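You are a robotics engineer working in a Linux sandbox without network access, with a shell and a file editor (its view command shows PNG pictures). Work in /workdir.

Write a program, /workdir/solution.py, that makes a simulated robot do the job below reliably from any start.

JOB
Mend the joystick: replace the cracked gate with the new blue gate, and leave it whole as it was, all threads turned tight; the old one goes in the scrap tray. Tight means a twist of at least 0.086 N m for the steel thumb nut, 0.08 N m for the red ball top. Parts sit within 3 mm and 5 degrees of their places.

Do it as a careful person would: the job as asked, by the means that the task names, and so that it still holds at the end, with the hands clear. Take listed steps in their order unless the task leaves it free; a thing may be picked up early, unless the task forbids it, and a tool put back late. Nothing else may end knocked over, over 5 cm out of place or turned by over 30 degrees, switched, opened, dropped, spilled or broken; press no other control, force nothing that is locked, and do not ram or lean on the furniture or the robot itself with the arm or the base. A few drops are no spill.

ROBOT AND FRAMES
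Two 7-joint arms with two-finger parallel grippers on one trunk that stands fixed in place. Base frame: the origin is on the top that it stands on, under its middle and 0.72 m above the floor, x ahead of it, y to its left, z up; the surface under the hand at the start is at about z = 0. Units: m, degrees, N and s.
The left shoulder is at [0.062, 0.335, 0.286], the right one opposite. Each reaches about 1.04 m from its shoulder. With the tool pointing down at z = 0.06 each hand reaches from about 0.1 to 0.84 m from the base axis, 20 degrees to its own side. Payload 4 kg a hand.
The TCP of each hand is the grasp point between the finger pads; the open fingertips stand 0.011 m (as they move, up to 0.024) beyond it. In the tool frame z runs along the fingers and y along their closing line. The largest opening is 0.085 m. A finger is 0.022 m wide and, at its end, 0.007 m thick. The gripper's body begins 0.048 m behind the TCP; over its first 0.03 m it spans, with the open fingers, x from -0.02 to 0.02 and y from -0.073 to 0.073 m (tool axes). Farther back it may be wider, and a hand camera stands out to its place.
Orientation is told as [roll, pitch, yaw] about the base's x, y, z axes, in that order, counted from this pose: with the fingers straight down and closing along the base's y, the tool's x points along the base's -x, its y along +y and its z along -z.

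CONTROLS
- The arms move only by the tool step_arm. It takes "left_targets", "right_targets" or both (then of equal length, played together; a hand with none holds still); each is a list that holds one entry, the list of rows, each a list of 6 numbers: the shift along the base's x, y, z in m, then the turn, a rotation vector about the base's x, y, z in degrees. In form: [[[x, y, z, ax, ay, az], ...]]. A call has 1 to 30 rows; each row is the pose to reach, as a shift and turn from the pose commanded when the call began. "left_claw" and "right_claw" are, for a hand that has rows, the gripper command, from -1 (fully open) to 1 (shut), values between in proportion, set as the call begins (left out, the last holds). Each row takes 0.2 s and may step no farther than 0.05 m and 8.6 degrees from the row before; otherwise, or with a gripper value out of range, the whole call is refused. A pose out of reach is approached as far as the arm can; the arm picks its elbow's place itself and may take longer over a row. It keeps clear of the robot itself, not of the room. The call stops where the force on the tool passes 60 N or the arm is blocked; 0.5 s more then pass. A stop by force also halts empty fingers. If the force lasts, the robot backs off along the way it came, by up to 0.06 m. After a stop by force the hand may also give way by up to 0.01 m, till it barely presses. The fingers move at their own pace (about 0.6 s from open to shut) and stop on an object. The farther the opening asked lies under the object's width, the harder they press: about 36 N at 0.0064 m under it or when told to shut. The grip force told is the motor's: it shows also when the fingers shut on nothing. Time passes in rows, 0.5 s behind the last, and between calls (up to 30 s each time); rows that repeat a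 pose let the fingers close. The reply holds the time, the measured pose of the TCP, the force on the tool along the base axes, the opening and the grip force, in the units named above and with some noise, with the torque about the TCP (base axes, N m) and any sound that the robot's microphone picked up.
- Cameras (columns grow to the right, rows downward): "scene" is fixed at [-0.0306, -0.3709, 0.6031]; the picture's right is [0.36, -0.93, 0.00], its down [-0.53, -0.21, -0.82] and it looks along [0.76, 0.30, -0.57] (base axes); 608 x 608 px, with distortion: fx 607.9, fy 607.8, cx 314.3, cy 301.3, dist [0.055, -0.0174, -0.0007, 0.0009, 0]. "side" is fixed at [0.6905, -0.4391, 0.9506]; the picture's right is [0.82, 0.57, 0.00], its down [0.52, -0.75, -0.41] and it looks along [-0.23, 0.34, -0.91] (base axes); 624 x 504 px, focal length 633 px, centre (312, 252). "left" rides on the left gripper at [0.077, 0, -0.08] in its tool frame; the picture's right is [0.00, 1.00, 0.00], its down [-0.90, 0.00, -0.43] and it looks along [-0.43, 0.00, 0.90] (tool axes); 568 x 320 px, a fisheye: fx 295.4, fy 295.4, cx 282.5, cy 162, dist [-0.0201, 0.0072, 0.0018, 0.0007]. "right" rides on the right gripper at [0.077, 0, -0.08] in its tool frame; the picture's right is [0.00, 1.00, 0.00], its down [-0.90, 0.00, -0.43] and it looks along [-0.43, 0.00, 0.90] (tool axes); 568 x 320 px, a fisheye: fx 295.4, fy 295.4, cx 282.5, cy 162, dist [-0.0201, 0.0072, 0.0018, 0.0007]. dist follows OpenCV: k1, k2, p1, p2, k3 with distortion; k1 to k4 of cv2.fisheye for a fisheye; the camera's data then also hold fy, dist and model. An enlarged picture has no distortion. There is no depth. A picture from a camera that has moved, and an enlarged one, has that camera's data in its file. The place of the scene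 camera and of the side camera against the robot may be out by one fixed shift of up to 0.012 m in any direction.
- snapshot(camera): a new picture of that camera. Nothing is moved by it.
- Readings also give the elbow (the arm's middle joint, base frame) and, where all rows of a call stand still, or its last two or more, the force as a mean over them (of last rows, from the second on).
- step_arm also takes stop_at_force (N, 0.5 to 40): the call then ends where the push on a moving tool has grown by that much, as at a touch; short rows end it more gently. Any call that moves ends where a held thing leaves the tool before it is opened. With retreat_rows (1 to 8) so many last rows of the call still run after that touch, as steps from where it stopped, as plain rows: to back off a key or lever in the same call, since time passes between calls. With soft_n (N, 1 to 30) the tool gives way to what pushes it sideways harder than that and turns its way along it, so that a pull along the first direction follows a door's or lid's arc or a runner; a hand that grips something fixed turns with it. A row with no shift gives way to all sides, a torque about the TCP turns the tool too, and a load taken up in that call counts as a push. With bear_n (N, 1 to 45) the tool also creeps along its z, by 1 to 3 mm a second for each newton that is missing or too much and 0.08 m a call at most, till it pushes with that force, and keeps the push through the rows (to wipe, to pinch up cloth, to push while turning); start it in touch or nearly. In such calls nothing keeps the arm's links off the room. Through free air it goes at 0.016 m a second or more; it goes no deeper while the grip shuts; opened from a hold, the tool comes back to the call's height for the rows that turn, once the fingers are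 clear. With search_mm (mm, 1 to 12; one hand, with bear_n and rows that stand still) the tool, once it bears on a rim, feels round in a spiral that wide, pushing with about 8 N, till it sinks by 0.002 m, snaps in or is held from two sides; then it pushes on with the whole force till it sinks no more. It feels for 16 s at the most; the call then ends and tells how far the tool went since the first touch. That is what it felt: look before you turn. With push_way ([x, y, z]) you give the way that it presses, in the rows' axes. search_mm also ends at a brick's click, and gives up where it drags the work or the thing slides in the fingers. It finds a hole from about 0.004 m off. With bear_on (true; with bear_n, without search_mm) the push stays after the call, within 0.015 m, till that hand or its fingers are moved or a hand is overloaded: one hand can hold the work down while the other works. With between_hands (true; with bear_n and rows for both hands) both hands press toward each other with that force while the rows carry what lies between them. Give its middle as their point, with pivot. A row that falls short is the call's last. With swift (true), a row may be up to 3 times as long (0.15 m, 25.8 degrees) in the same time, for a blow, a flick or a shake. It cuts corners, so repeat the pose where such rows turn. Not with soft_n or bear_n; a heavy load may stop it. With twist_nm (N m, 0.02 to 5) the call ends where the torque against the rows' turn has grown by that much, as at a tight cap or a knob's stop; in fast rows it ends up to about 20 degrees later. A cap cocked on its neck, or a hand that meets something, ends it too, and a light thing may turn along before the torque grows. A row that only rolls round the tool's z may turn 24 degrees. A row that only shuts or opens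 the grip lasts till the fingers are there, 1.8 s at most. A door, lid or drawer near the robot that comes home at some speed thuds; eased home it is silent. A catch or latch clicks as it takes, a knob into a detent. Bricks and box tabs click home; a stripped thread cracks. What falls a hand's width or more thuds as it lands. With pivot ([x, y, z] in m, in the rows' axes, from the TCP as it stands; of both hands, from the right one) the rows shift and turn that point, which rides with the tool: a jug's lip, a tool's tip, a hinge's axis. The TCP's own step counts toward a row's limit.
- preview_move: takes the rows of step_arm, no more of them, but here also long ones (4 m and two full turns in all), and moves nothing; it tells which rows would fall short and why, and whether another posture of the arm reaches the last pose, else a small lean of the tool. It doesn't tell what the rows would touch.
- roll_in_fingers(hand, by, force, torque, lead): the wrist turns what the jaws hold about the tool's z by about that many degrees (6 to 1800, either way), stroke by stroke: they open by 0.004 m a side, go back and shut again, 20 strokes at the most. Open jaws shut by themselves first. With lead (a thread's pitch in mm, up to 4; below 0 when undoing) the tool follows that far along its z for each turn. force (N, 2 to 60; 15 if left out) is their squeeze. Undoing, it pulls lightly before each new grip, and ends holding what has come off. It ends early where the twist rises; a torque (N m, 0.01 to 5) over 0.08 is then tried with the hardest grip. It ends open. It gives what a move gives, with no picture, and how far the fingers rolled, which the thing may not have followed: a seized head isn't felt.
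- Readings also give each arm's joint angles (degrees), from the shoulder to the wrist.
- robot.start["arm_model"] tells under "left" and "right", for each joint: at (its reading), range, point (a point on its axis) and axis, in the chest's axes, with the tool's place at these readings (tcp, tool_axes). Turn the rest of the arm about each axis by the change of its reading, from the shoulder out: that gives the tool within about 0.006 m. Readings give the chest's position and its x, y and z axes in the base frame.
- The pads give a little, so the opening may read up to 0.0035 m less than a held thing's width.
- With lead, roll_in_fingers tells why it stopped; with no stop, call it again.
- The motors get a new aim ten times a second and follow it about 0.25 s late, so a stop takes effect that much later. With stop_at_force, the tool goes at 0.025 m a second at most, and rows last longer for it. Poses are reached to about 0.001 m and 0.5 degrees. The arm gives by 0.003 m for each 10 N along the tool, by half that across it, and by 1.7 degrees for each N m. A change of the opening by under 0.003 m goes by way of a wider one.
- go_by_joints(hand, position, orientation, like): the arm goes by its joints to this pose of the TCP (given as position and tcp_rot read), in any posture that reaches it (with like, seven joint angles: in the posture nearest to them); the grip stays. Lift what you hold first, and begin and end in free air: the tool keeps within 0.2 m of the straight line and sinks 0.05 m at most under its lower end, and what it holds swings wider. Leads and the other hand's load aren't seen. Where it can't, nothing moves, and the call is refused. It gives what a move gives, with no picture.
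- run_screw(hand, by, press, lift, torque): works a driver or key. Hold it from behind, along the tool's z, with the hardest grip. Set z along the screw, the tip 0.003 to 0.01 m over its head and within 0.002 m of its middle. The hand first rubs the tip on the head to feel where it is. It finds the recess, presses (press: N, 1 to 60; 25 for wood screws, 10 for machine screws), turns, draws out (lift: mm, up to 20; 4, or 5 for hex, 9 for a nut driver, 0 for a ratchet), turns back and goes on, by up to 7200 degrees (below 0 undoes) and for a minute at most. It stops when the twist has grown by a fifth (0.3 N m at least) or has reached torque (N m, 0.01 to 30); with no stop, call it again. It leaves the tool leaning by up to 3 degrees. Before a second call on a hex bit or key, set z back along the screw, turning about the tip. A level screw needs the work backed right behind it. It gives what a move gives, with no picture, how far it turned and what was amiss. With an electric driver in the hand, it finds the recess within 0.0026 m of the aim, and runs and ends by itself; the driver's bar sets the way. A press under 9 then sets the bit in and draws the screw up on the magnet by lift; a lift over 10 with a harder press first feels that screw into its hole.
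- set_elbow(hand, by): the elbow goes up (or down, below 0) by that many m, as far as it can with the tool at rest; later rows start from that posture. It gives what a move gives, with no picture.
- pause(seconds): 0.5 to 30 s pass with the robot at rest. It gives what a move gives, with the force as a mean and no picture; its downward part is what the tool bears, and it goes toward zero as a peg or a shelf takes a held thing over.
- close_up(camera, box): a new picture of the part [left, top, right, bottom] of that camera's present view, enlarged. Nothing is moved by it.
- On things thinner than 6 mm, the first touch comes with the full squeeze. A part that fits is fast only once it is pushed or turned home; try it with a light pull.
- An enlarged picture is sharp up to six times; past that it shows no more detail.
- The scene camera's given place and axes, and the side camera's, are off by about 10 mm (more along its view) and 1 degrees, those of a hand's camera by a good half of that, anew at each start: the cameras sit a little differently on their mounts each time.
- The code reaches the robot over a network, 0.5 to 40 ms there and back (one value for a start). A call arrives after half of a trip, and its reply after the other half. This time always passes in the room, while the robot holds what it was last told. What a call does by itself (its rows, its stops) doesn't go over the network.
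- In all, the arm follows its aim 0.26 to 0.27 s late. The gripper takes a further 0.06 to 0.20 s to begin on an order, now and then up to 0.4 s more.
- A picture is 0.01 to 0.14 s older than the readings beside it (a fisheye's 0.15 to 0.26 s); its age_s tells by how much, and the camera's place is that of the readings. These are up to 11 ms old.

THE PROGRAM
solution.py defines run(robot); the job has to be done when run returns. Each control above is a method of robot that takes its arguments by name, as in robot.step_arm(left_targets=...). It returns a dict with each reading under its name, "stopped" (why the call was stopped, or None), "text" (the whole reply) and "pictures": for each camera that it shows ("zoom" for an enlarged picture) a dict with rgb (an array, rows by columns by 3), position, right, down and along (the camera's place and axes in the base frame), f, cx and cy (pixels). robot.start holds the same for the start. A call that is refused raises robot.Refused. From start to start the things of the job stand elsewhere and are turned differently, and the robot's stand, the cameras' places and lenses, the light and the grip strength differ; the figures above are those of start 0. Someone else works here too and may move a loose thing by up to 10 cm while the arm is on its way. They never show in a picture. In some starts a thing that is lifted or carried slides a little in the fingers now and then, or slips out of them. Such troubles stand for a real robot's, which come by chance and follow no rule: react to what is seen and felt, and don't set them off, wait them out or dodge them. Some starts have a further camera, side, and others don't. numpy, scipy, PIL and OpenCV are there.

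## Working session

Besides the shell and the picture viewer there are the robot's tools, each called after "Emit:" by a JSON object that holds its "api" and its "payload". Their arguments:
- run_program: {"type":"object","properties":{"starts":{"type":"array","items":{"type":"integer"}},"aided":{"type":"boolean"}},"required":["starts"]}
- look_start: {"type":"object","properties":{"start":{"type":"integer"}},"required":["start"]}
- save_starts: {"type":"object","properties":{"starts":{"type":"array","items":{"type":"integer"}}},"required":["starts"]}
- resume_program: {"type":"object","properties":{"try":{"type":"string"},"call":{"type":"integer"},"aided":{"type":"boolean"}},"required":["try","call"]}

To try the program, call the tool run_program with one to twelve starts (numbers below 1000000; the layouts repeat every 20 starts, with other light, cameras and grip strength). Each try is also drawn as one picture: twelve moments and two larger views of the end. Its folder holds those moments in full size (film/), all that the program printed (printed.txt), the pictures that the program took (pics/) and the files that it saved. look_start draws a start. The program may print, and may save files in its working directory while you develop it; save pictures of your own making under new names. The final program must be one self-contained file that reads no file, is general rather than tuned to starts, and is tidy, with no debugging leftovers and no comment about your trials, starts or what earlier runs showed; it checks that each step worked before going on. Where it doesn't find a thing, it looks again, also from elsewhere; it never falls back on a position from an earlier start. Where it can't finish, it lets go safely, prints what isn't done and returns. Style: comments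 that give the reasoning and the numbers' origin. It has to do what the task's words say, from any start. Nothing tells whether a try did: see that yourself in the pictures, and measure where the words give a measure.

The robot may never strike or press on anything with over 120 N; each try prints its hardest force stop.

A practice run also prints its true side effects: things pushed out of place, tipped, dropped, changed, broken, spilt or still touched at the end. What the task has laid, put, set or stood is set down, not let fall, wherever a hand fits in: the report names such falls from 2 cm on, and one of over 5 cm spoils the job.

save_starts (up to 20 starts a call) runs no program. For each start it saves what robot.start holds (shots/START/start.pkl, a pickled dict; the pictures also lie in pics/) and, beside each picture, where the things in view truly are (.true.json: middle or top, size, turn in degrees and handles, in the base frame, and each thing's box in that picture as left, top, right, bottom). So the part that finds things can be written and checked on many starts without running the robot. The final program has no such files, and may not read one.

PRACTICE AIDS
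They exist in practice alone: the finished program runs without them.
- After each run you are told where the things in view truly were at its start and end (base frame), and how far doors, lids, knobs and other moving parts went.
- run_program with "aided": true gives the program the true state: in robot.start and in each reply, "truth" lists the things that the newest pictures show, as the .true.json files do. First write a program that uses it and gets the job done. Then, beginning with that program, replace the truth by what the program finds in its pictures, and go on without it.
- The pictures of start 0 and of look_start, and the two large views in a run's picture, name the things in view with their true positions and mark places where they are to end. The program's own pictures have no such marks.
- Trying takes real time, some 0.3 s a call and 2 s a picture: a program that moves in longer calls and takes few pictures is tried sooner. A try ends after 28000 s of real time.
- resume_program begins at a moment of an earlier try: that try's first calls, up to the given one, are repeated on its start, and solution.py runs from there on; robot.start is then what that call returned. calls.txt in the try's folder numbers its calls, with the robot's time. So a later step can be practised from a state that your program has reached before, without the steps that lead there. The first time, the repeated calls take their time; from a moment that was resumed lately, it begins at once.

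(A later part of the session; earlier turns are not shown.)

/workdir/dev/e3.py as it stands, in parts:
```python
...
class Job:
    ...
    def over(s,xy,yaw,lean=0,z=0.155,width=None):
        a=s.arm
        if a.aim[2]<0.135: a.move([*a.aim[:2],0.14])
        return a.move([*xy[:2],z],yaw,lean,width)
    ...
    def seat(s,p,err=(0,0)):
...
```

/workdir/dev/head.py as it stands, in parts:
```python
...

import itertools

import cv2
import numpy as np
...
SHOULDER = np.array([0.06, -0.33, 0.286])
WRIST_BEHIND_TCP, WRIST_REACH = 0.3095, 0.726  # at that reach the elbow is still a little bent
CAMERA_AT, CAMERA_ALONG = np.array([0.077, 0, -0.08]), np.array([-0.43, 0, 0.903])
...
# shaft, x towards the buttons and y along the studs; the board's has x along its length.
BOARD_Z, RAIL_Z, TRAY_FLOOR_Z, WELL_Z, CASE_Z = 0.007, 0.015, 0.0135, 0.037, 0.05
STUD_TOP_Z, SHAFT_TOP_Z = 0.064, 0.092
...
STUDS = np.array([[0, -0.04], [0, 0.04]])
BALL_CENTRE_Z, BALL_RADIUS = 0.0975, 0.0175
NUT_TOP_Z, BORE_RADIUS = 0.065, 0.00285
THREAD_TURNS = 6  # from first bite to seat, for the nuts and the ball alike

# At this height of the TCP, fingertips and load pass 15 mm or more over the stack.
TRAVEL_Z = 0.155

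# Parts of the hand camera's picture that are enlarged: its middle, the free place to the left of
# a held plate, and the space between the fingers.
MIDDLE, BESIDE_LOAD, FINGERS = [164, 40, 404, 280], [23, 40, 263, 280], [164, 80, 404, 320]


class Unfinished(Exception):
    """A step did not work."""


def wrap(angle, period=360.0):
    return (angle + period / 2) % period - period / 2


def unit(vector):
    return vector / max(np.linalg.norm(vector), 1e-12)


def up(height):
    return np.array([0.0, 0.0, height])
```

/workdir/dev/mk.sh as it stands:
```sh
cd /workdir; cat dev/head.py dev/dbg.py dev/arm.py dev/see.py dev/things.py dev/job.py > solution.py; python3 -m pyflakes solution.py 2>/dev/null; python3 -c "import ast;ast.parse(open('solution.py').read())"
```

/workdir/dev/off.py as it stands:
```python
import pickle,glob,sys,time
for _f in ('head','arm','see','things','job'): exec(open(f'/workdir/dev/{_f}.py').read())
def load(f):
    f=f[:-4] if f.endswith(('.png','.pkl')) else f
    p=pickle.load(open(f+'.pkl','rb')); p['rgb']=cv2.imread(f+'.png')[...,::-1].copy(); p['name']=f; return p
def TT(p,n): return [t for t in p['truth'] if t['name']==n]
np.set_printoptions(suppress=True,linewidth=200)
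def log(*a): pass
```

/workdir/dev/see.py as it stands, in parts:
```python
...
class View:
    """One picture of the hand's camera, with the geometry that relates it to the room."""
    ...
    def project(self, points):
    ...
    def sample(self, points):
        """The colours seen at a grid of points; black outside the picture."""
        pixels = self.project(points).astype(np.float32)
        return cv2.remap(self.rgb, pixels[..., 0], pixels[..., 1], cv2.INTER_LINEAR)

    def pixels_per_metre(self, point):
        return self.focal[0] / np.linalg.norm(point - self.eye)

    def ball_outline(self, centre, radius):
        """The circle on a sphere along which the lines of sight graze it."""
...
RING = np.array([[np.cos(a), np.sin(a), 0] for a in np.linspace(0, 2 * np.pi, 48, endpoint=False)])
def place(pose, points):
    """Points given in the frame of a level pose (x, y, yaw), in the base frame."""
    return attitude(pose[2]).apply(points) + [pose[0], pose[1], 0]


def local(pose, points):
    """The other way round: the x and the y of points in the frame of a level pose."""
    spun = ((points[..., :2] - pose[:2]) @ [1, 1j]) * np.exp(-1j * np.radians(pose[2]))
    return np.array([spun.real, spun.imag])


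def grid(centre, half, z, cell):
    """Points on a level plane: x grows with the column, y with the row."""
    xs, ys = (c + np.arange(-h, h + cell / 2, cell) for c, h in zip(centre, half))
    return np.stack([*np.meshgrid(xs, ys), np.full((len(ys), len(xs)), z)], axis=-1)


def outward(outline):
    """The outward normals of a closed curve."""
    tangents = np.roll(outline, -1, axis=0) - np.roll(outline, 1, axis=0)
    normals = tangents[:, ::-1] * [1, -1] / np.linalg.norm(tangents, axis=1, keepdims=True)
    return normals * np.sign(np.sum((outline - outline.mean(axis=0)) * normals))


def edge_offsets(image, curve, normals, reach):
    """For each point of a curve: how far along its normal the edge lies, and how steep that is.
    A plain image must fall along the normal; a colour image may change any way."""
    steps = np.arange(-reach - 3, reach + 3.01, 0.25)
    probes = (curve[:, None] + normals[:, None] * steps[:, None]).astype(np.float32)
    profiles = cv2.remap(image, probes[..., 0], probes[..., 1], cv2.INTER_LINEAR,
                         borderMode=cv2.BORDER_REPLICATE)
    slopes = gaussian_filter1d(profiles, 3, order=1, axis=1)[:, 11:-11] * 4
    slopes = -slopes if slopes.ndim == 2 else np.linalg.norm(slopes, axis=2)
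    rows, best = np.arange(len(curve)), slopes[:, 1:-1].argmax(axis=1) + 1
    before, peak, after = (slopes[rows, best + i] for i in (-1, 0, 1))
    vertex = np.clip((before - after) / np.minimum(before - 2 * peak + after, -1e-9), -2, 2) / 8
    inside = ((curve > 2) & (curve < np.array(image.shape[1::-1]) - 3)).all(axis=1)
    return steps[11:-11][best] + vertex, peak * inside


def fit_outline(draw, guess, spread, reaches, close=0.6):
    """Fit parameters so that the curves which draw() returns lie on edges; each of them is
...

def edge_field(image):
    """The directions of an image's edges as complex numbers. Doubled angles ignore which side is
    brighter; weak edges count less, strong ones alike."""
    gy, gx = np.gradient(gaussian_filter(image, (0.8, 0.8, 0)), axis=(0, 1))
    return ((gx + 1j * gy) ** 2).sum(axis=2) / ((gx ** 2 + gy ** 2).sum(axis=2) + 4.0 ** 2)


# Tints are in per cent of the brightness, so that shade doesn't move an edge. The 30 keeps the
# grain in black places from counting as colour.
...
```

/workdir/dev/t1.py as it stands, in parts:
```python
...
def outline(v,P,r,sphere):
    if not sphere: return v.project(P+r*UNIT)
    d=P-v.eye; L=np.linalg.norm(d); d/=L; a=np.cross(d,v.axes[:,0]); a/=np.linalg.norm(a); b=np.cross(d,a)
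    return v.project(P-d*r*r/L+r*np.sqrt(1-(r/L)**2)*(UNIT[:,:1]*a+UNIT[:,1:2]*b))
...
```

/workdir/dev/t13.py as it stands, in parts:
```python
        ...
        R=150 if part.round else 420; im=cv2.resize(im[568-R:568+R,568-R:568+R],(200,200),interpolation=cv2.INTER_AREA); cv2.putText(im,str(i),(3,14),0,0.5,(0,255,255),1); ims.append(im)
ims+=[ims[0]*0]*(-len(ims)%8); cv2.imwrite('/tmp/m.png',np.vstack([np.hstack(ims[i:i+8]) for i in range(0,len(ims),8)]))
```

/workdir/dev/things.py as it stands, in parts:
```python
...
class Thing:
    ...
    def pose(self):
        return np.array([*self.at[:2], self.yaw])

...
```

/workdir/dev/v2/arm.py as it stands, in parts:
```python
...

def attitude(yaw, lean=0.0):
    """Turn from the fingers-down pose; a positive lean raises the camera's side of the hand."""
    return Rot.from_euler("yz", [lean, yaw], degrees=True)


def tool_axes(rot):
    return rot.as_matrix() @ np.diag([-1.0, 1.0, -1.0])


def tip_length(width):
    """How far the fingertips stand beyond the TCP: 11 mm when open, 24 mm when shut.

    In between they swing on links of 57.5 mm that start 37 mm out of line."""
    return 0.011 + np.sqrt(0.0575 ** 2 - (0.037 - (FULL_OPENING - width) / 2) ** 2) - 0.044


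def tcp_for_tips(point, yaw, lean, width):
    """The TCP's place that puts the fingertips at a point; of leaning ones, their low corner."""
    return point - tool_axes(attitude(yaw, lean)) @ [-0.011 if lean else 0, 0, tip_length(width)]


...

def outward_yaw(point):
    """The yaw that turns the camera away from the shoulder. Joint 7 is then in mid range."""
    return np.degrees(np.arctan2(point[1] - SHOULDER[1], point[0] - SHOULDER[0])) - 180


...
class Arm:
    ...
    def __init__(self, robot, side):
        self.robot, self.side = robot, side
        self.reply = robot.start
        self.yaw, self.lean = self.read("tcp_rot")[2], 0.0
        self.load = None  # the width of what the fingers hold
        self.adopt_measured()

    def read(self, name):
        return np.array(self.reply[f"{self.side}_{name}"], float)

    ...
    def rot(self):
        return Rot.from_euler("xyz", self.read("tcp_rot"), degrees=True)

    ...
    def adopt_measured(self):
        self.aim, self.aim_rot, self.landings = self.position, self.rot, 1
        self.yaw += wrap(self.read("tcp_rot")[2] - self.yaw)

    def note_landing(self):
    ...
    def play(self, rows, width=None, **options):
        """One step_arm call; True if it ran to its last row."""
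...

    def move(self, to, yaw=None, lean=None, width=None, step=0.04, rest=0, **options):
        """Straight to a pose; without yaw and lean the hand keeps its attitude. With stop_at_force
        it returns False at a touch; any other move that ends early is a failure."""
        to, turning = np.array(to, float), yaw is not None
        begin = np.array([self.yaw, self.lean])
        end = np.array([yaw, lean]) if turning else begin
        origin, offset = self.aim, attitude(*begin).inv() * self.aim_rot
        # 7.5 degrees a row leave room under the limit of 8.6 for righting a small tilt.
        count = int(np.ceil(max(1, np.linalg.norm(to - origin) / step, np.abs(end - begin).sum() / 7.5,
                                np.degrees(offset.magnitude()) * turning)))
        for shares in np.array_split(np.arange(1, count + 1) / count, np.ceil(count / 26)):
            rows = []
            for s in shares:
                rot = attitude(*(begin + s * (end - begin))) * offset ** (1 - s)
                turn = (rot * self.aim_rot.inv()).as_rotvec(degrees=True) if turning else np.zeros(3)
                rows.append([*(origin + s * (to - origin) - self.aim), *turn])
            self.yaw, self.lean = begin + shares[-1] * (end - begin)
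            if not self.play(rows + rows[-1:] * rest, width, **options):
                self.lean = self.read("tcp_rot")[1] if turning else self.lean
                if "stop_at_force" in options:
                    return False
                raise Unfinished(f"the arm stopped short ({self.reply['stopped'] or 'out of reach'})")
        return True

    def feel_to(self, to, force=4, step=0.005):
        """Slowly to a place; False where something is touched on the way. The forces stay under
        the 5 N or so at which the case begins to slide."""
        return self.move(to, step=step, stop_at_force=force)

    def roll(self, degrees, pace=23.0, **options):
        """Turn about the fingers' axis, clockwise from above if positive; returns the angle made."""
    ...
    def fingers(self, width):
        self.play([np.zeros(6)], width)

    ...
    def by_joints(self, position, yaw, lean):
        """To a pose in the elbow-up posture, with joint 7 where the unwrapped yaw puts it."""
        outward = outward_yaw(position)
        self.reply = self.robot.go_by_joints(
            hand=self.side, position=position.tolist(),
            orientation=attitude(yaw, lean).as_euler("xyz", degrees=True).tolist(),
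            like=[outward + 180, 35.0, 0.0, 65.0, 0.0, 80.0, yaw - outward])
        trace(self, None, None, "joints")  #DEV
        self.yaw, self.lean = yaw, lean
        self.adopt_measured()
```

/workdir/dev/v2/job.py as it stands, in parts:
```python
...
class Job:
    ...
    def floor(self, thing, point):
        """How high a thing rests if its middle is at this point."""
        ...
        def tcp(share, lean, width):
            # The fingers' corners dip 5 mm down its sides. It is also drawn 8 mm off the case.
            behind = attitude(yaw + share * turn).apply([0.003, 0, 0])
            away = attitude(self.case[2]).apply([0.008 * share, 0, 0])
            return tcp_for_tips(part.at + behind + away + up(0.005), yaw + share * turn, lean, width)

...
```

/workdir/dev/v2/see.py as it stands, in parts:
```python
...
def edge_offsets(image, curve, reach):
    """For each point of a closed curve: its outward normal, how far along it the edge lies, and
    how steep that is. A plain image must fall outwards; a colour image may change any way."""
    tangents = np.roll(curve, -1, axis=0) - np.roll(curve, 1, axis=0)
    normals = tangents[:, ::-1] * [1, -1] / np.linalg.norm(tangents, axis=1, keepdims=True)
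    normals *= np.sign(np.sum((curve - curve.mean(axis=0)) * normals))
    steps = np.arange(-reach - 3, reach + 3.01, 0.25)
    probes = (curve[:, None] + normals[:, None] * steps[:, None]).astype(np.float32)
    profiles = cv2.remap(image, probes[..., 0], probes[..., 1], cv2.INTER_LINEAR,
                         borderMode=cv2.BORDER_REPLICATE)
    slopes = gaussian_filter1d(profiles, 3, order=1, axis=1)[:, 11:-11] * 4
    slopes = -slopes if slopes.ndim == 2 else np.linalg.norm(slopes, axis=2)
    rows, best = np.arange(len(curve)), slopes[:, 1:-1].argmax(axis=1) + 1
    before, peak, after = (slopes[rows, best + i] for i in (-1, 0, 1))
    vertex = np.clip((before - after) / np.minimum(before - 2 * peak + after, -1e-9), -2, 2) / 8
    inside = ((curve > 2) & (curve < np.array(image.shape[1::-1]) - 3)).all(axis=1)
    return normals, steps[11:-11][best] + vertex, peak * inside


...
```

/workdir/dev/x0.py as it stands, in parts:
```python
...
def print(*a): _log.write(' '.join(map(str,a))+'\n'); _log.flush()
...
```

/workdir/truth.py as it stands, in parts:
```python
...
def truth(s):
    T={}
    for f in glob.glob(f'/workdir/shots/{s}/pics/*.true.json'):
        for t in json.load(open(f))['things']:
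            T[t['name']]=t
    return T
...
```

```bash
cd /workdir && grep -h -A4 "^PUT cracked" runs/015_start12[35]/log.txt runs/015_start134/log.txt | cut -c1-120 | grep -v " t="; grep -h "true cracked gate" runs/015_start12[35]/log.txt | tail -1; python3 - <<'E'
import sys; sys.path.insert(0,'.')
from truth import truth
seen={}
for s in range(20):
    for n,t in truth(s).items():
        if 'centre' in t: seen.setdefault(n,[]).append(t['centre'][:2])
import numpy as np
for n,v in seen.items(): print(n,len(v),np.min(v,0),np.max(v,0))
E
python3 - <<'E'
p='/workdir/dev/head.py'; s=open(p).read()
s=s.replace("import itertools\n","import itertools\nfrom contextlib import suppress\n")
s=s.replace("BOARD_Z, RAIL_Z, TRAY_FLOOR_Z, WELL_Z, CASE_Z = 0.007, 0.015, 0.0135, 0.037, 0.05","BOARD_Z, RAIL_Z, TRAY_FLOOR, WELL_Z, CASE_Z = 0.007, 0.015, 0.004, 0.037, 0.05")
a=s.index("# At this height of the TCP"); b=s.index("class Unfinished")
s=s[:a]+'''# At this height of the TCP, fingertips and load pass 15 mm or more over the stack.
TRAVEL_Z = 0.155
# Parts are carried this low over what is in their way: a part that slips out then has no far
# fall, and one that has only slid down the pads (8 mm at the most) still passes.
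CARRY_GAP = 0.012
# How far the hand can lean near the table before its camera, or its body, comes down on that.
LEAN_RANGE = -25, 60

# Parts of the hand camera's picture that are enlarged: its middle, and between the fingers.
MIDDLE, FINGERS = [164, 40, 404, 280], [164, 80, 404, 320]


'''+s[b:]
open(p,'w').write(s)

p='/workdir/dev/arm.py'; s=open(p).read()
a=s.index("def attitude"); b=s.index("def tool_axes")
s=s[:a]+'''def attitude(yaw, lean=0.0, bank=0.0):
    """Turn from the fingers-down pose. A lean turns about the fingers' closing line and, if
    positive, raises the camera's side of the hand; a bank tips that line itself."""
    return Rot.from_euler("yxz", [lean, bank, yaw], degrees=True)


def angles_of(rot):
    return rot.as_euler("yxz", degrees=True)[[2, 0, 1]]


'''+s[b:]
a=s.index("def tcp_for_tips"); b=s.index("def outward_yaw")
s=s[:a]+'''def hand_shape(width):
    """Points all over the hand, counted from the TCP in the fingers-down pose."""
    tips, pads = -tip_length(width), width / 2
    boxes = [((-0.011, pads, tips), (0.011, pads + 0.008, tips + 0.018), 0.008),  # pads
             ((-0.014, pads, tips + 0.018), (0.014, pads + 0.022, tips + 0.04), 0.008),  # their backs
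             ((-0.02, pads, tips + 0.04), (0.02, pads + 0.036, 0.048), 0.008),  # links
             ((-0.02, 0, 0.048), (0.02, 0.073, 0.078), 0.008),  # body
             ((-0.1, 0, 0.055), (-0.02, 0.025, 0.11), 0.01),  # camera
             ((-0.06, 0, 0.078), (0.06, 0.06, WRIST_BEHIND_TCP), 0.02)]  # wrist
    half = np.array([point for low, high, spacing in boxes for point in itertools.product(
        *(np.linspace(a, b, int(np.ceil((b - a) / spacing)) + 1) for a, b in zip(low, high)))])
    return np.concatenate([half, half * [1, -1, 1]])


def tcp_for_tips(point, angles, width):
    """The TCP's place that puts the fingertips at a point; of leaning ones, their low corner."""
    return point - tool_axes(attitude(*angles)) @ [-0.011 * np.sign(angles[1]), 0, tip_length(width)]


def tcp_for_view(point, angles):
    """The TCP's place at travel height from which a point is in the middle of the picture."""
    axes = tool_axes(attitude(*angles))
    eye, along = axes @ CAMERA_AT, axes @ CAMERA_ALONG
    return point - eye - along * (point[2] - TRAVEL_Z - eye[2]) / along[2]


def within_reach(tcp, angles):
    wrist = tcp + attitude(*angles).apply(up(WRIST_BEHIND_TCP))
    return np.linalg.norm(wrist - SHOULDER, axis=-1) < WRIST_REACH


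def can_come_down_on(tcp, angles):
    return within_reach(tcp, angles) and within_reach(np.array([*tcp[:2], TRAVEL_Z]), angles)


'''+s[b:]
s=s.replace('''        self.yaw, self.lean = self.read("tcp_rot")[2], 0.0
''','''        self.yaw, self.tilts = self.read("tcp_rot")[2], np.zeros(2)  # the tilts are lean and bank
''')
s=s.replace('''        self.yaw += wrap(self.read("tcp_rot")[2] - self.yaw)
''','''        self.yaw += wrap(angles_of(self.rot)[0] - self.yaw)
''')
a=s.index("    def move("); b=s.index("    def feel_to")
s=s[:a]+'''    def move(self, to, angles=None, width=None, via=(), step=0.04, rest=0, **options):
        """Straight to a place, by way of any poses (place and three angles) given as via. Without
        angles the hand keeps its attitude. With stop_at_force it returns False at a touch; any
        other move that ends early is a failure."""
        poses, turning = [np.array([*self.aim, self.yaw, *self.tilts])], angles is not None
        offset = attitude(*poses[0][3:]).inv() * self.aim_rot
        for stop in [*via, np.array([*to, *([*angles, 0][:3] if turning else poses[0][3:])])]:
            # 7.5 degrees a row leave room under the limit of 8.6 for righting a small offset.
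            change = stop - poses[-1]
            count = max(1, np.linalg.norm(change[:3]) / step, np.abs(change[3:]).sum() / 7.5,
                        np.degrees(offset.magnitude()) * turning / (len(via) + 1))
            poses += list(np.linspace(poses[-1], stop, int(np.ceil(count)) + 1)[1:])
        last = len(poses) - 1
        for indices in np.array_split(np.arange(1, last + 1), np.ceil(last / 26)):
            rows = []
            for i in indices:
                turn = attitude(*poses[i][3:]) * offset ** (1 - i / last) * self.aim_rot.inv()
                rows.append([*(poses[i][:3] - self.aim), *turn.as_rotvec(degrees=True) * turning])
            self.yaw, self.tilts = poses[indices[-1]][3], poses[indices[-1]][4:]
            whole = False
            try:
                whole = self.play(rows + rows[-1:] * rest, width, **options)
            finally:
                if turning and not whole:
                    self.tilts = angles_of(self.rot)[1:]
            if not whole:
                if "stop_at_force" in options:
                    return False
                raise Unfinished(f"the arm stopped short ({self.reply['stopped'] or 'out of reach'})")
        return True

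'''+s[b:]
s=s.replace("self.yaw, self.lean = yaw, lean","self.yaw, self.tilts = yaw, np.array([lean, 0])")
open(p,'w').write(s)

p='/workdir/dev/see.py'; s=open('/workdir/dev/v2/see.py').read()
s=s.replace('''def edge_offsets(''','''def outward(outline):
    """The outward normals of a closed curve."""
    tangents = np.roll(outline, -1, axis=0) - np.roll(outline, 1, axis=0)
    normals = tangents[:, ::-1] * [1, -1] / np.linalg.norm(tangents, axis=1, keepdims=True)
    return normals * np.sign(np.sum((outline - outline.mean(axis=0)) * normals))


def edge_offsets(''')
s=s.replace('''    tangents = np.roll(curve, -1, axis=0) - np.roll(curve, 1, axis=0)
    normals = tangents[:, ::-1] * [1, -1] / np.linalg.norm(tangents, axis=1, keepdims=True)
    normals *= np.sign(np.sum((curve - curve.mean(axis=0)) * normals))
    steps = np.arange(-reach - 3, reach + 3.01, 0.25)
''','''    normals, steps = outward(curve), np.arange(-reach - 3, reach + 3.01, 0.25)
''')
s=s.replace('''# Tints are in per cent''','''def edge_field(image):
    """The directions of an image's edges as complex numbers. Doubled angles ignore which side is
    brighter; weak edges count less, strong ones alike."""
    gy, gx = np.gradient(gaussian_filter(image, (0.8, 0.8, 0)), axis=(0, 1))
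    return ((gx + 1j * gy) ** 2).sum(axis=2) / ((gx ** 2 + gy ** 2).sum(axis=2) + 4.0 ** 2)


# Tints are in per cent''')
open(p,'w').write(s)
E
```

```text
PUT cracked gate [ 406.2 -166.2   11.6]
        true cracked gate1 [0.408, -0.166, 0.016] 0.0 0
        true scrap tray1 [0.407, -0.167, 0.02] 0.0 0
--
PUT cracked gate [ 434.8 -159.8   11.8]
        true cracked gate1 [0.435, -0.16, 0.016] 1.0 0
        true scrap tray1 [0.434, -0.161, 0.02] 2.0 0
--
PUT cracked gate [662.   -9.8  11.3]
        true cracked gate1 [0.662, -0.011, 0.015] 118.0 4
        true scrap tray1 [0.665, -0.009, 0.018] 118.0 4
        true cracked gate1 [0.435, -0.159, 0.016] 1.0 0
joystick case 20 [ 0.616 -0.243] [ 0.687 -0.15 ]
blue gate 20 [ 0.833 -0.146] [ 0.911 -0.061]
clear gate cover 20 [ 0.548 -0.247] [ 0.624 -0.15 ]
white dust sleeve 20 [ 0.548 -0.247] [ 0.624 -0.15 ]
steel thumb nut 20 [ 0.547 -0.208] [ 0.611 -0.11 ]
red ball top 20 [ 0.548 -0.247] [ 0.624 -0.15 ]
cracked gate 20 [ 0.548 -0.247] [ 0.624 -0.15 ]
leaflet 20 [0.525 0.121] [0.721 0.187]
scrap tray 20 [ 0.397 -0.185] [ 0.664 -0.008]
orange t-shirt 17 [0.181 0.008] [0.231 0.008]
joystick repair board 17 [ 0.623 -0.213] [ 0.697 -0.159]
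```

```bash
cd /workdir && cat > /tmp/v.py <<'E'
for _f in ('head','arm','see','things'): exec(open(f'/workdir/dev/v2/{_f}.py').read())
import pickle,glob
def load(f):
    f=f[:-4]; p=pickle.load(open(f+'.pkl','rb')); p['rgb']=cv2.imread(f+'.png')[...,::-1].copy(); return p
fs=sorted(glob.glob('runs/015_start123/p*_inspect_.png')); 
for f in fs:
    p=load(f); t=[t for t in p['truth'] if t['name']=='blue gate']
    if t and t[0]['centre'][0]>0.8: break
g=t[0]; B=np.array([*place([*g['centre'][:2],g['yaw']],[-0.215,-0.06,0])[:2],g['yaw']])
fs=sorted(glob.glob('runs/015_start123/p*surveys*.png')); m=p['mount']
ims=[]
for f in [fs[1],sorted(glob.glob('runs/015_start123/p*check_case_blue*.png'))[0],sorted(glob.glob('runs/015_start123/p*calibrate*.png'))[3],sorted(glob.glob('runs/015_start123/p*check_case_ball*.png'))[0]]:
    v=View(load(f),m); G=grid((0.22,0),(0.07,0.13),0.015,0.0005); im=v.sample(place(B,G.reshape(-1,3)).reshape(G.shape)).astype(np.uint8)[...,::-1].copy()
    for y in range(-120,121,20): cv2.line(im,(0,260+2*y),(12,260+2*y),(0,0,255)); cv2.putText(im,str(y),(14,264+2*y),0,0.35,(0,0,255))
    ims.append(im)
cv2.imwrite('/tmp/m.png',np.hstack(ims))
E
python3 /tmp/v.py
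```

```text
(no output)
```

View /tmp/m.png

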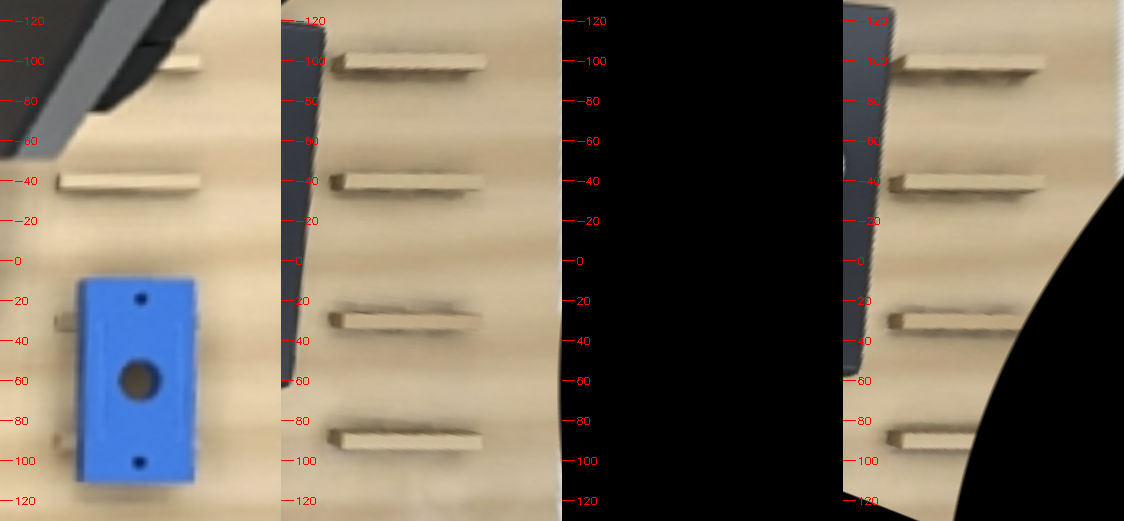

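```bash
cd /workdir && cat > dev/things.py <<'E'
# --------------------------------------------------------------------------- loose things

def circle(radius):
    return RING[:, :2] * radius


def oblong(width, length, corner=0.002):
    """Points along a rectangle's sides, short of its rounded corners."""
    corners = np.array([[-1, -1], [1, -1], [1, 1], [-1, 1]]) * [width / 2, length / 2]
    return np.concatenate([np.linspace(a + unit(b - a) * corner, b - unit(b - a) * corner, 24)
                           for a, b in zip(corners, np.roll(corners, -1, axis=0))])


def at_height(outline, z):
    return np.insert(outline, 2, z, axis=1)


def directions(count):
    """So many unit vectors, spread evenly by the golden angle."""
    z, turn = np.linspace(1, -1, count), np.arange(count) * np.pi * (3 - np.sqrt(5))
    return np.column_stack([np.sqrt(1 - z * z) * np.cos(turn), np.sqrt(1 - z * z) * np.sin(turn), z])


def standing_along(axis):
    """The least turn that points a thing's own z this way."""
    return Rot.from_rotvec(unit(np.cross(up(1), axis) + [1e-9, 0, 0]) * np.arccos(np.clip(axis[2], -1, 1)))


class Thing:
    """A box, or a cylinder if it is as wide as long. Its origin is the middle of its underside.

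    Each edge is (outline, low, high, side): a wall between two heights, facing out (1) or into
    a hole (-1). A thing with a tint is seen by that colour, and must show it. It counts as found
    where the share `needs` of its edges is seen; the rest may be hidden, or lost in shadow."""

    slack = 0.0015  # how far its edges may lie off their outlines

    def __init__(self, name, size, edges=(), tint=None, needs=0.55):
        self.name, self.size, self.edges = name, np.array(size), edges
        self.tint, self.needs = tint, needs
        self.round = bool(size[0] == size[1])
        self.at, self.yaw, self.rot = None, 0.0, attitude(0)

    def lay(self, at, yaw, rot=None):
        self.at, self.yaw, self.rot = np.array(at, float), yaw, attitude(yaw) if rot is None else rot
        return self

    @property
    def pose(self):
        return np.array([*self.at[:2], self.yaw])

    @property
    def upright(self):
        return self.rot.apply(up(1))[2] > np.cos(np.radians(15 if self.round else 5))

    def distance(self, points):
        """How far points are from it, seen from above; below 0 within it."""
        x, y = np.abs(local(self.pose, points))
        if self.round:
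            return np.hypot(x, y) - self.size[0] / 2
        return np.maximum(x - self.size[0] / 2, y - self.size[1] / 2)

    def curves(self, view, at, rot):
        """Where its edges show: of a wall that faces the camera the foot, else the top."""
        eye, curves = rot.inv().apply(view.eye - at)[:2], []
        for outline, low, high, side in self.edges:
            facing = side * np.sum((eye - outline) * outward(outline), axis=1) > 0
            curves.append(view.project(at + rot.apply(at_height(outline, np.where(facing, low, high)))))
        return curves

    def fit(self, view, posed, guesses, spread, reach):
        """Fit its edges, from the guess that lies best on the picture's; posed(x) gives its place
        and turn for the parameters x. Returns these and the share of the edges that agree."""
        images = [view.rgb if self.tint is None else side * self.tint(view.rgb)
                  for *_, side in self.edges]
        scale = view.pixels_per_metre(posed(guesses[0])[0])

        def draw(x):
            return list(zip(images, self.curves(view, *posed(x))))

        def support(x):
            steep = np.concatenate([edge_offsets(*curve, 1)[2] for curve in draw(x)]).clip(0)
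            return np.mean(steep / (steep + 4))

        reaches = [max(reach * scale * share, 1.5) for share in (1, 0.7, 0.4, 0.2)]
        return fit_outline(draw, max(guesses, key=support), spread, reaches, max(0.7, scale * self.slack))

    def has_its_colour(self, view, at, rot):
        if self.tint is None:
            return True
        points = at + rot.apply(at_height(0.85 * self.edges[0][0], self.size[2] / 2))
        return np.median(self.tint(view.sample(points[None]))) > 35

    def candidates(self, view, around, half, z, count):
        """Level poses at a height where the directions of the picture's edges best match its own."""
        cell = float(np.clip(self.size[1] / 60, 0.001, 0.004))
        points = grid(around, half, z + self.edges[0][2], cell)
        image = view.sample(points)
        field = edge_field(image if self.tint is None else self.tint(image)[..., None])
        outlines = [edge[0] for edge in self.edges if edge[2] == self.edges[0][2]]
        marks = np.concatenate(outlines) @ [1, 1j] / cell
        normals = np.concatenate([outward(outline) for outline in outlines]) @ [1, 1j]
        radius = int(np.abs(marks).max()) + 2
        turns, scores = [0] if self.round else np.arange(-90, 90, 2.0), []
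        for turn in turns:
            spin = np.exp(1j * np.radians(turn))
            stamp = np.zeros((2 * radius + 1,) * 2, complex)
            spots = np.round(marks * spin) + radius * (1 + 1j)
            np.add.at(stamp, (spots.imag.astype(int), spots.real.astype(int)), (normals * spin) ** 2)
            scores.append(sum(cv2.filter2D(part(field).astype(np.float32), -1, part(stamp),
                                           borderType=cv2.BORDER_CONSTANT)
                              for part in (np.real, np.imag)) / len(marks))
        best, turn_at = np.max(scores, axis=0), np.argmax(scores, axis=0)
        peaks = np.argwhere((best == maximum_filter(best, 9)) & (best > 0.15))
        peaks = sorted(map(tuple, peaks), key=lambda peak: -best[peak])[:count]
        return [(points[peak], turns[turn_at[peak]]) for peak in peaks]

    def search(self, view, around, half, levels, floor):
        """Where it may stand upright in this picture, the likeliest first: (share, place, yaw) each.

        It is sought at each of the levels; floor(point) tells how high it would really rest."""
        def posed(x):
            return x[:3], attitude(x[3]) * Rot.from_rotvec([*x[4:], 0], degrees=True)

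        found, reach = [], float(np.clip(self.size[1] / 25, 0.0015, 0.006))
        for level in levels:
            for point, yaw in self.candidates(view, around, half, level, 5):
                z, sight = floor(point), point - view.eye
                guess = np.array([*(point + sight * (z - level) / sight[2])[:2], z, yaw, 0, 0])
                x, share = self.fit(view, posed, [guess], [reach, reach, 2e-5, 3, 0.01, 0.01], reach)
                if share < self.needs and not self.round:
                    # It may lie a little aslant, across a rail or the board's edge.
                    x, share = self.fit(view, posed, [guess], [reach, reach, 0.002, 3, 2, 2], reach)
                    share -= 0.05
                if self.has_its_colour(view, x[:3], attitude(x[3])):
                    found.append((share, x[:3], x[3]))
        return sorted(found, key=lambda sighting: -sighting[0])


class Part(Thing):
    """A part of the stack. Its solid is a list of (width, length, low, high); the fingers hold the
    first of these, with their tips `hold` over the part's underside: as deep as what it rests on
    allows. Its seat is in the case's frame, and its entry is the height of the tip that it must
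    go over."""

    slack = 0.0004

    def __init__(self, name, solid, edges, seat, entry, hold, pitch=0.0, **looks):
        super().__init__(name, np.max(solid, axis=0)[[0, 1, 3]], edges, **looks)
        self.solid, self.seat, self.entry = solid, np.array(seat), entry
        self.width, self.hold, self.pitch = solid[0][0], hold, pitch
        self.middle = up(self.size[2] / 2)
        self.on_stack = True
        self.astray = False  # it got away, and may lie anyhow

    @property
    def drop_height(self):
        """How high its underside is when it has slid on as far as it goes without turning."""
        return self.seat[2] + THREAD_TURNS * self.pitch

    @property
    def finger_room(self):
        """Its floor space with the open fingers round it, up to the case's height."""
        return np.array([self.width + 0.044, max(self.size[1], 0.04)])

    def outline(self, width, length):
        return circle(width / 2)[::2] if self.round else oblong(width, length)[1::3]

    def shape(self):
        """Points all over it, in its own frame."""
        return np.concatenate([at_height(share * self.outline(width, length), z)
                               for width, length, *heights in self.solid
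                               for z in heights for share in (0.35, 0.7, 1)])

    def attitudes(self):
        """The ways it may lie, near enough to each other for its edges to match to 2 mm."""
        if self.round:
            return [standing_along(axis) for axis in directions(240)]
        slants = [(0, 0), *((0, a) for a in (-35, -15, 15, 35)), *((a, 0) for a in (-60, -40, -20, 20, 40, 60))]
        return [attitude(yaw, *slant) for yaw in range(0, 180, 4) for slant in slants]

    def showing_edges(self, sight):
        """Points, from its middle, on the edges that show from a direction; and the edges' ways."""
        across = unit(np.cross(sight, up(1)))
        rings = [(outline[::3], z) for outline, *_, side in self.edges if side < 0 for z in (0, self.size[2])]
        flanks = []
        for width, length, low, high in self.solid:
            # A knurl stands 0.5 mm out from the faces, and shows as stripes from the side.
            knurled = self.pitch and low > 0
            rings += [(self.outline(width - 0.001 * bool(knurled), length), z) for z in (low, high)]
            stripes = (-0.6, -0.3, 0, 0.3, 0.6) if knurled and abs(sight[2]) < 0.6 else ()
            flanks += [width / 2 * (s * across + np.sqrt(1 - s * s) * np.cross(up(1), across)) + up(z)
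                       for s in (-1, 1, *stripes) * self.round
                       for z in np.arange(low + 0.001, high, 0.0015 if abs(s) == 1 else 0.003)]
        points = np.vstack([at_height(*ring) for ring in rings] + flanks)
        ways = np.vstack([np.cross(at_height(outward(ring), 0), up(1)) for ring, _ in rings] + [up(1)] * len(flanks))
        # An edge is hidden where its line of sight enters the solid, and useless if seen end on.
        x, y, z = np.moveaxis(points[:, None] + np.outer(np.arange(0.001, 0.03, 0.001), sight), 2, 0)
        hidden = np.linalg.norm(np.cross(ways, sight), axis=1) < 0.4
        for width, length, low, high in self.solid:
            inside = width / 2 - np.hypot(x, y) if self.round else np.minimum(width / 2 - abs(x), length / 2 - abs(y))
            hidden |= ((inside > 0.0002) & (z > low + 2e-5) & (z < high - 2e-5)).any(axis=1)
        return points[~hidden] - self.middle, ways[~hidden]


class Ball(Part):
    """A sphere with a flat, 3 mm deep, round its bore. Its outline is the same in any attitude."""

    slack = 0.0008  # its glossy rim mirrors what is round it

    def __init__(self):
        solid = [(0.035, 0.035, 0.013, 0.016), (0.03, 0.03, 0.0055, 0.0235), (0.0196, 0.0196, 0, 0.032)]
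        super().__init__("ball top", solid, [(circle(BALL_RADIUS), 0.0145, 0.0145, 1)], (0, 0, 0.083),
                         SHAFT_TOP_Z, 0.0047, pitch=0.001, tint=redness)
        self.middle = up(0.0145)

    def curves(self, view, at, rot):
        return [view.project(view.ball_outline(at + rot.apply(self.middle), BALL_RADIUS - 0.0003))]

    def attitudes(self):
        return [attitude(0)]

    def showing_edges(self, sight):
        ring = standing_along(sight).apply(RING)
        return ring * BALL_RADIUS, np.cross(ring, sight)

    def bore(self, views, centre):
        """The direction in which its bore shows, as a dark spot 6 mm wide; or None."""
        ways = directions(1500)
        rings = np.array([standing_along(way).apply(RING[::6]) for way in ways])
        darkness, seen = np.zeros((2, len(ways)))
        for view in views:
            inner, outer = (view.sample(centre + self.middle[2] * ways[:, None] + radius * rings)[..., 0]
                            for radius in (0.0015, 0.0048))
            facing = ways @ unit(view.eye - centre) > 0.4
            darkness += facing * (1 - inner.max(axis=1) / (np.percentile(outer, 25, axis=1) + 1))
            seen += facing
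        darkness /= np.maximum(seen, 1)
        log("BORE", round(darkness.max(), 2), np.round(ways[darkness.argmax()], 2))  #DEV
        return ways[darkness.argmax()] if darkness.max() > 0.4 else None


def plate(name, size, hole, seat_z, hold, tint=None):
    # The bevel takes 0.2 mm off each side. Only in the clear plate do the stud holes show well.
    edges = [(oblong(size[0] - 0.0004, size[1] - 0.0004), 0, size[2], 1), (circle(hole), 0, size[2], -1)]
    if tint is None:
        edges += [(circle(0.0033)[::2] + stud, 0, size[2], -1) for stud in STUDS]
    return Part(name, [(*size[:2], 0, size[2])], edges, (0, 0, seat_z), STUD_TOP_Z, hold, tint=tint)


def gate(name, tint):
    return plate(name, (0.054, 0.1, 0.01), 0.0105, WELL_Z, 0.0018, tint)


def gate_cover():
    return plate("gate cover", (0.058, 0.106, 0.006), 0.0097, 0.047, 0.001)


def thumb_nut(name, stud):
    solid = [(0.0197, 0.0197, 0.003, 0.012), (0.013, 0.013, 0, 0.003)]
    edges = [(circle(0.00925), 0.012, 0.012, 1), (circle(BORE_RADIUS), 0.012, 0.012, -1)]
    return Part(name, solid, edges, (*stud, 0.053), STUD_TOP_Z, 0.0026, pitch=0.0008, needs=0.8)


def dust_sleeve():
    solid = [(0.0152, 0.0152, 0.003, 0.028), (0.032, 0.032, 0, 0.003)]
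    edges = [(circle(0.0075), 0.028, 0.028, 1), (circle(0.005), 0.028, 0.028, -1),
             (circle(0.016), 0, 0.002, 1)]
    return Part("dust sleeve", solid, edges, (0, 0, 0.053), SHAFT_TOP_Z, 0.0105)


def scrap_tray():
    return Thing("scrap tray", (0.1, 0.14, 0.025), [(oblong(0.098, 0.137, 0.01), 0.005, 0.025, 1)],
                 tint=redness, needs=0.7)


def repair_board():
    return Thing("board", (0.6, 0.3, BOARD_Z), [(oblong(0.6, 0.3, 0.01), 0, BOARD_Z, 1)], needs=0.68)


E
cat > dev/fallen.py <<'E'
# --------------------------------------------------------------------------- fallen parts

def edge_weights(along):
    """For edges that run along these complex directions: what to multiply an edge field by to get
    their agreement with it. Each direction gets the same say, or any straight lines would fit."""
    doubled = -(along / abs(along)) ** 2
    first = np.atleast_2d(doubled)[0]
    weights = 1 / np.outer(first, first.conj()).real.clip(0).sum(axis=1)
    return doubled.conj() * weights / weights.sum()


def rough_poses(part, views, around):
    """Middles and attitudes that fit several views best, within 128 cells round a point.

    The views are laid onto one level plane after another; at the part's own height they agree."""
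    cell, found = 0.001 if part.round else 0.002, []
    levels = np.array([grid(around, (63.5 * cell,) * 2, z, cell) for z in np.arange(0.008, 0.11, 4 * cell)])
    spectra = fft2(np.array([[edge_field(view.sample(points)) for view in views] for points in levels],
                            np.complex64))
    for rot in part.attitudes():
        stamps = np.zeros(spectra.shape[1:], np.complex64)
        for view, stamp in zip(views, stamps):
            sight = unit(view.eye - [*around, 0.04])
            edges = map(rot.apply, part.showing_edges(rot.inv().apply(sight)))
            spots, along = ((v - np.outer(v[:, 2], sight / sight[2])) @ [1, 1j, 0] for v in edges)
            spots = np.round(spots / cell)
            # Of two attitudes that fit alike, the one that explains more edges is the likelier.
            np.add.at(stamp, (spots.imag.astype(int), spots.real.astype(int)),
                      edge_weights(along).conj() * len(spots) ** 0.3)
        scores = ifft2((spectra * fft2(stamps).conj()).sum(axis=1)).real
        for _ in range(3):
            level, row, column = np.unravel_index(scores.argmax(), scores.shape)
            found.append((scores[level, row, column], levels[level, row, column], rot))
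            scores[:, max(row - 10, 0):row + 10, max(column - 10, 0):column + 10] = 0
    kept = []
    for _, middle, rot in sorted(found, key=lambda entry: -entry[0]):
        rivals = [other for at, other in kept if np.linalg.norm((at - middle)[:2]) < 0.012]
        if len(kept) < 20 and len(rivals) < 6 and all((r.inv() * rot).apply(up(1))[2] < 0.9 for r in rivals):
            kept.append((middle, rot))
    return kept


def refine_pose(part, views, fields, middle, rot):
    """Improve a pose by the cross-entropy method: try 150 near it, and go on from the best 15.
    Returns its rank, its agreement with the views' edges (up to 1), its middle and its attitude."""
    spread = np.array([0.0012, 0.0012, 0.002, 8, 8, 8] if part.round else [0.002, 0.002, 0.004, 5, 5, 2])
    random, scatter = np.random.default_rng(0), np.diag(spread ** 2)
    for _ in range(12):
        trials = random.multivariate_normal(np.zeros(6), scatter, 150)
        turns = (Rot.from_rotvec(trials[:, 3:], degrees=True) * rot).inv().as_matrix()
        scores, count = 0, 0
        for view, field in zip(views, fields):
            points, ways = part.showing_edges(rot.inv().apply(unit(view.eye - middle)))
            pixels, ahead = (view.project(middle + trials[:, None, :3] + p @ turns)
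                             for p in (points, points + 0.0001 * ways))
            seen = cv2.remap(field, pixels.astype(np.float32), None, cv2.INTER_LINEAR) @ [1, 1j]
            scores += (seen * edge_weights((ahead - pixels) @ [1, 1j])).real.sum(axis=1) / len(views)
            count += len(points)
        best = trials[np.argsort(-scores)[:15]]
        scatter = 0.4 * scatter + 0.6 * best.T @ best / len(best)
        middle, rot = middle + best[:, :3].mean(axis=0), Rot.from_rotvec(best[:, 3:].mean(axis=0), degrees=True) * rot
    return scores.max() * count ** 0.3, scores.max(), middle, rot


def fallen_poses(part, views, around):
    """How the part may lie near a point, the likeliest first: (agreement, place, attitude) each."""
    fields = [edge_field(1.5 * cv2.GaussianBlur(view.rgb, (0, 0), 0.8)) for view in views]
    fields = [np.dstack([field.real, field.imag]).astype(np.float32) for field in fields]
    fits = [refine_pose(part, views, fields, *pose) for pose in rough_poses(part, views, around[:2])]
    poses = [(agreement, middle - rot.apply(part.middle), rot)
             for _, agreement, middle, rot in sorted(fits, key=lambda fit: -fit[0])]
    return [pose for pose in poses if any(part.has_its_colour(view, *pose[1:]) for view in views)]


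def square_stances(part):
    """The hand's (yaw, lean, bank) at which it would stand to the part as it does to an upright
    one, each with the sine by which its closing line would still be out of square."""
    if not part.round:
        return [(*angles_of(part.rot * attitude(turn)), 0) for turn in (-90, 90)]
    stances = []
    for yaw in part.yaw + np.arange(-180, 180, 7.5):
        x, y, z = attitude(-yaw).apply(part.rot.apply(up(1)))
        if abs(y) < 0.15 or isinstance(part, Ball):
            stances.append((yaw, np.degrees(np.arctan2(x, z)), 0, abs(y)))
    return stances


def pinches(part):
    """Ways to hold a part as it lies, the best first: (tcp, angles, tilt in the hand, width) each.

    A good one is deep, near the middle and little leaning. Above all it lets the hand stand the
    part upright, by leaning as much as the part is tilted in it."""
    ways = []
    for yaw, slant, bank, askew in square_stances(part):
        for lean in {np.clip(slant, *LEAN_RANGE), 0, *range(LEAN_RANGE[0], LEAN_RANGE[1], 10)}:
            tilt, angles = wrap(lean - slant), (yaw, lean, bank)
            left = abs(tilt - np.clip(tilt, *LEAN_RANGE))
            cost = 0.05 * max(left - 10, 0) + 0.01 * abs(lean) + 3 * askew + 0.001 * abs(wrap(yaw + 90))
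            # From beyond its side, the sleeve's flange is in the way to its tube.
            width, _, low, high = max(part.solid) if abs(tilt) > 100 else part.solid[0]
            waist = part.at + part.rot.apply(up(max((low + high) / 2, high - 0.009)))
            if part.round:
                holds = [(waist + attitude(*angles).apply(up(tip_length(width) - depth)), -150 * depth)
                         for depth in (0.009, 0.007, 0.005, 0.003)]
            else:
                corner = attitude(*angles).apply([-0.011 * np.sign(round(tilt)), 0, tip_length(width)])
                holds = [(part.at + part.rot.apply([0, shift, part.hold + less]) + corner,
                          30 * abs(shift) + 300 * less + 0.01 * abs(tilt))
                         for shift in (0, -0.015, 0.015, -0.03, 0.03) for less in (0, 0.0015) if not left]
            ways += [(cost + extra, tcp, angles, tilt, width) for tcp, extra in holds]
    return [way[1:] for way in sorted(ways, key=lambda way: way[0])]


E
sed -i 's#dev/things.py dev/job.py#dev/things.py dev/fallen.py dev/job.py#' dev/mk.sh; sed -i "s/'things','job'/'things','fallen','job'/" dev/off.py
```

```text
(no output)
```

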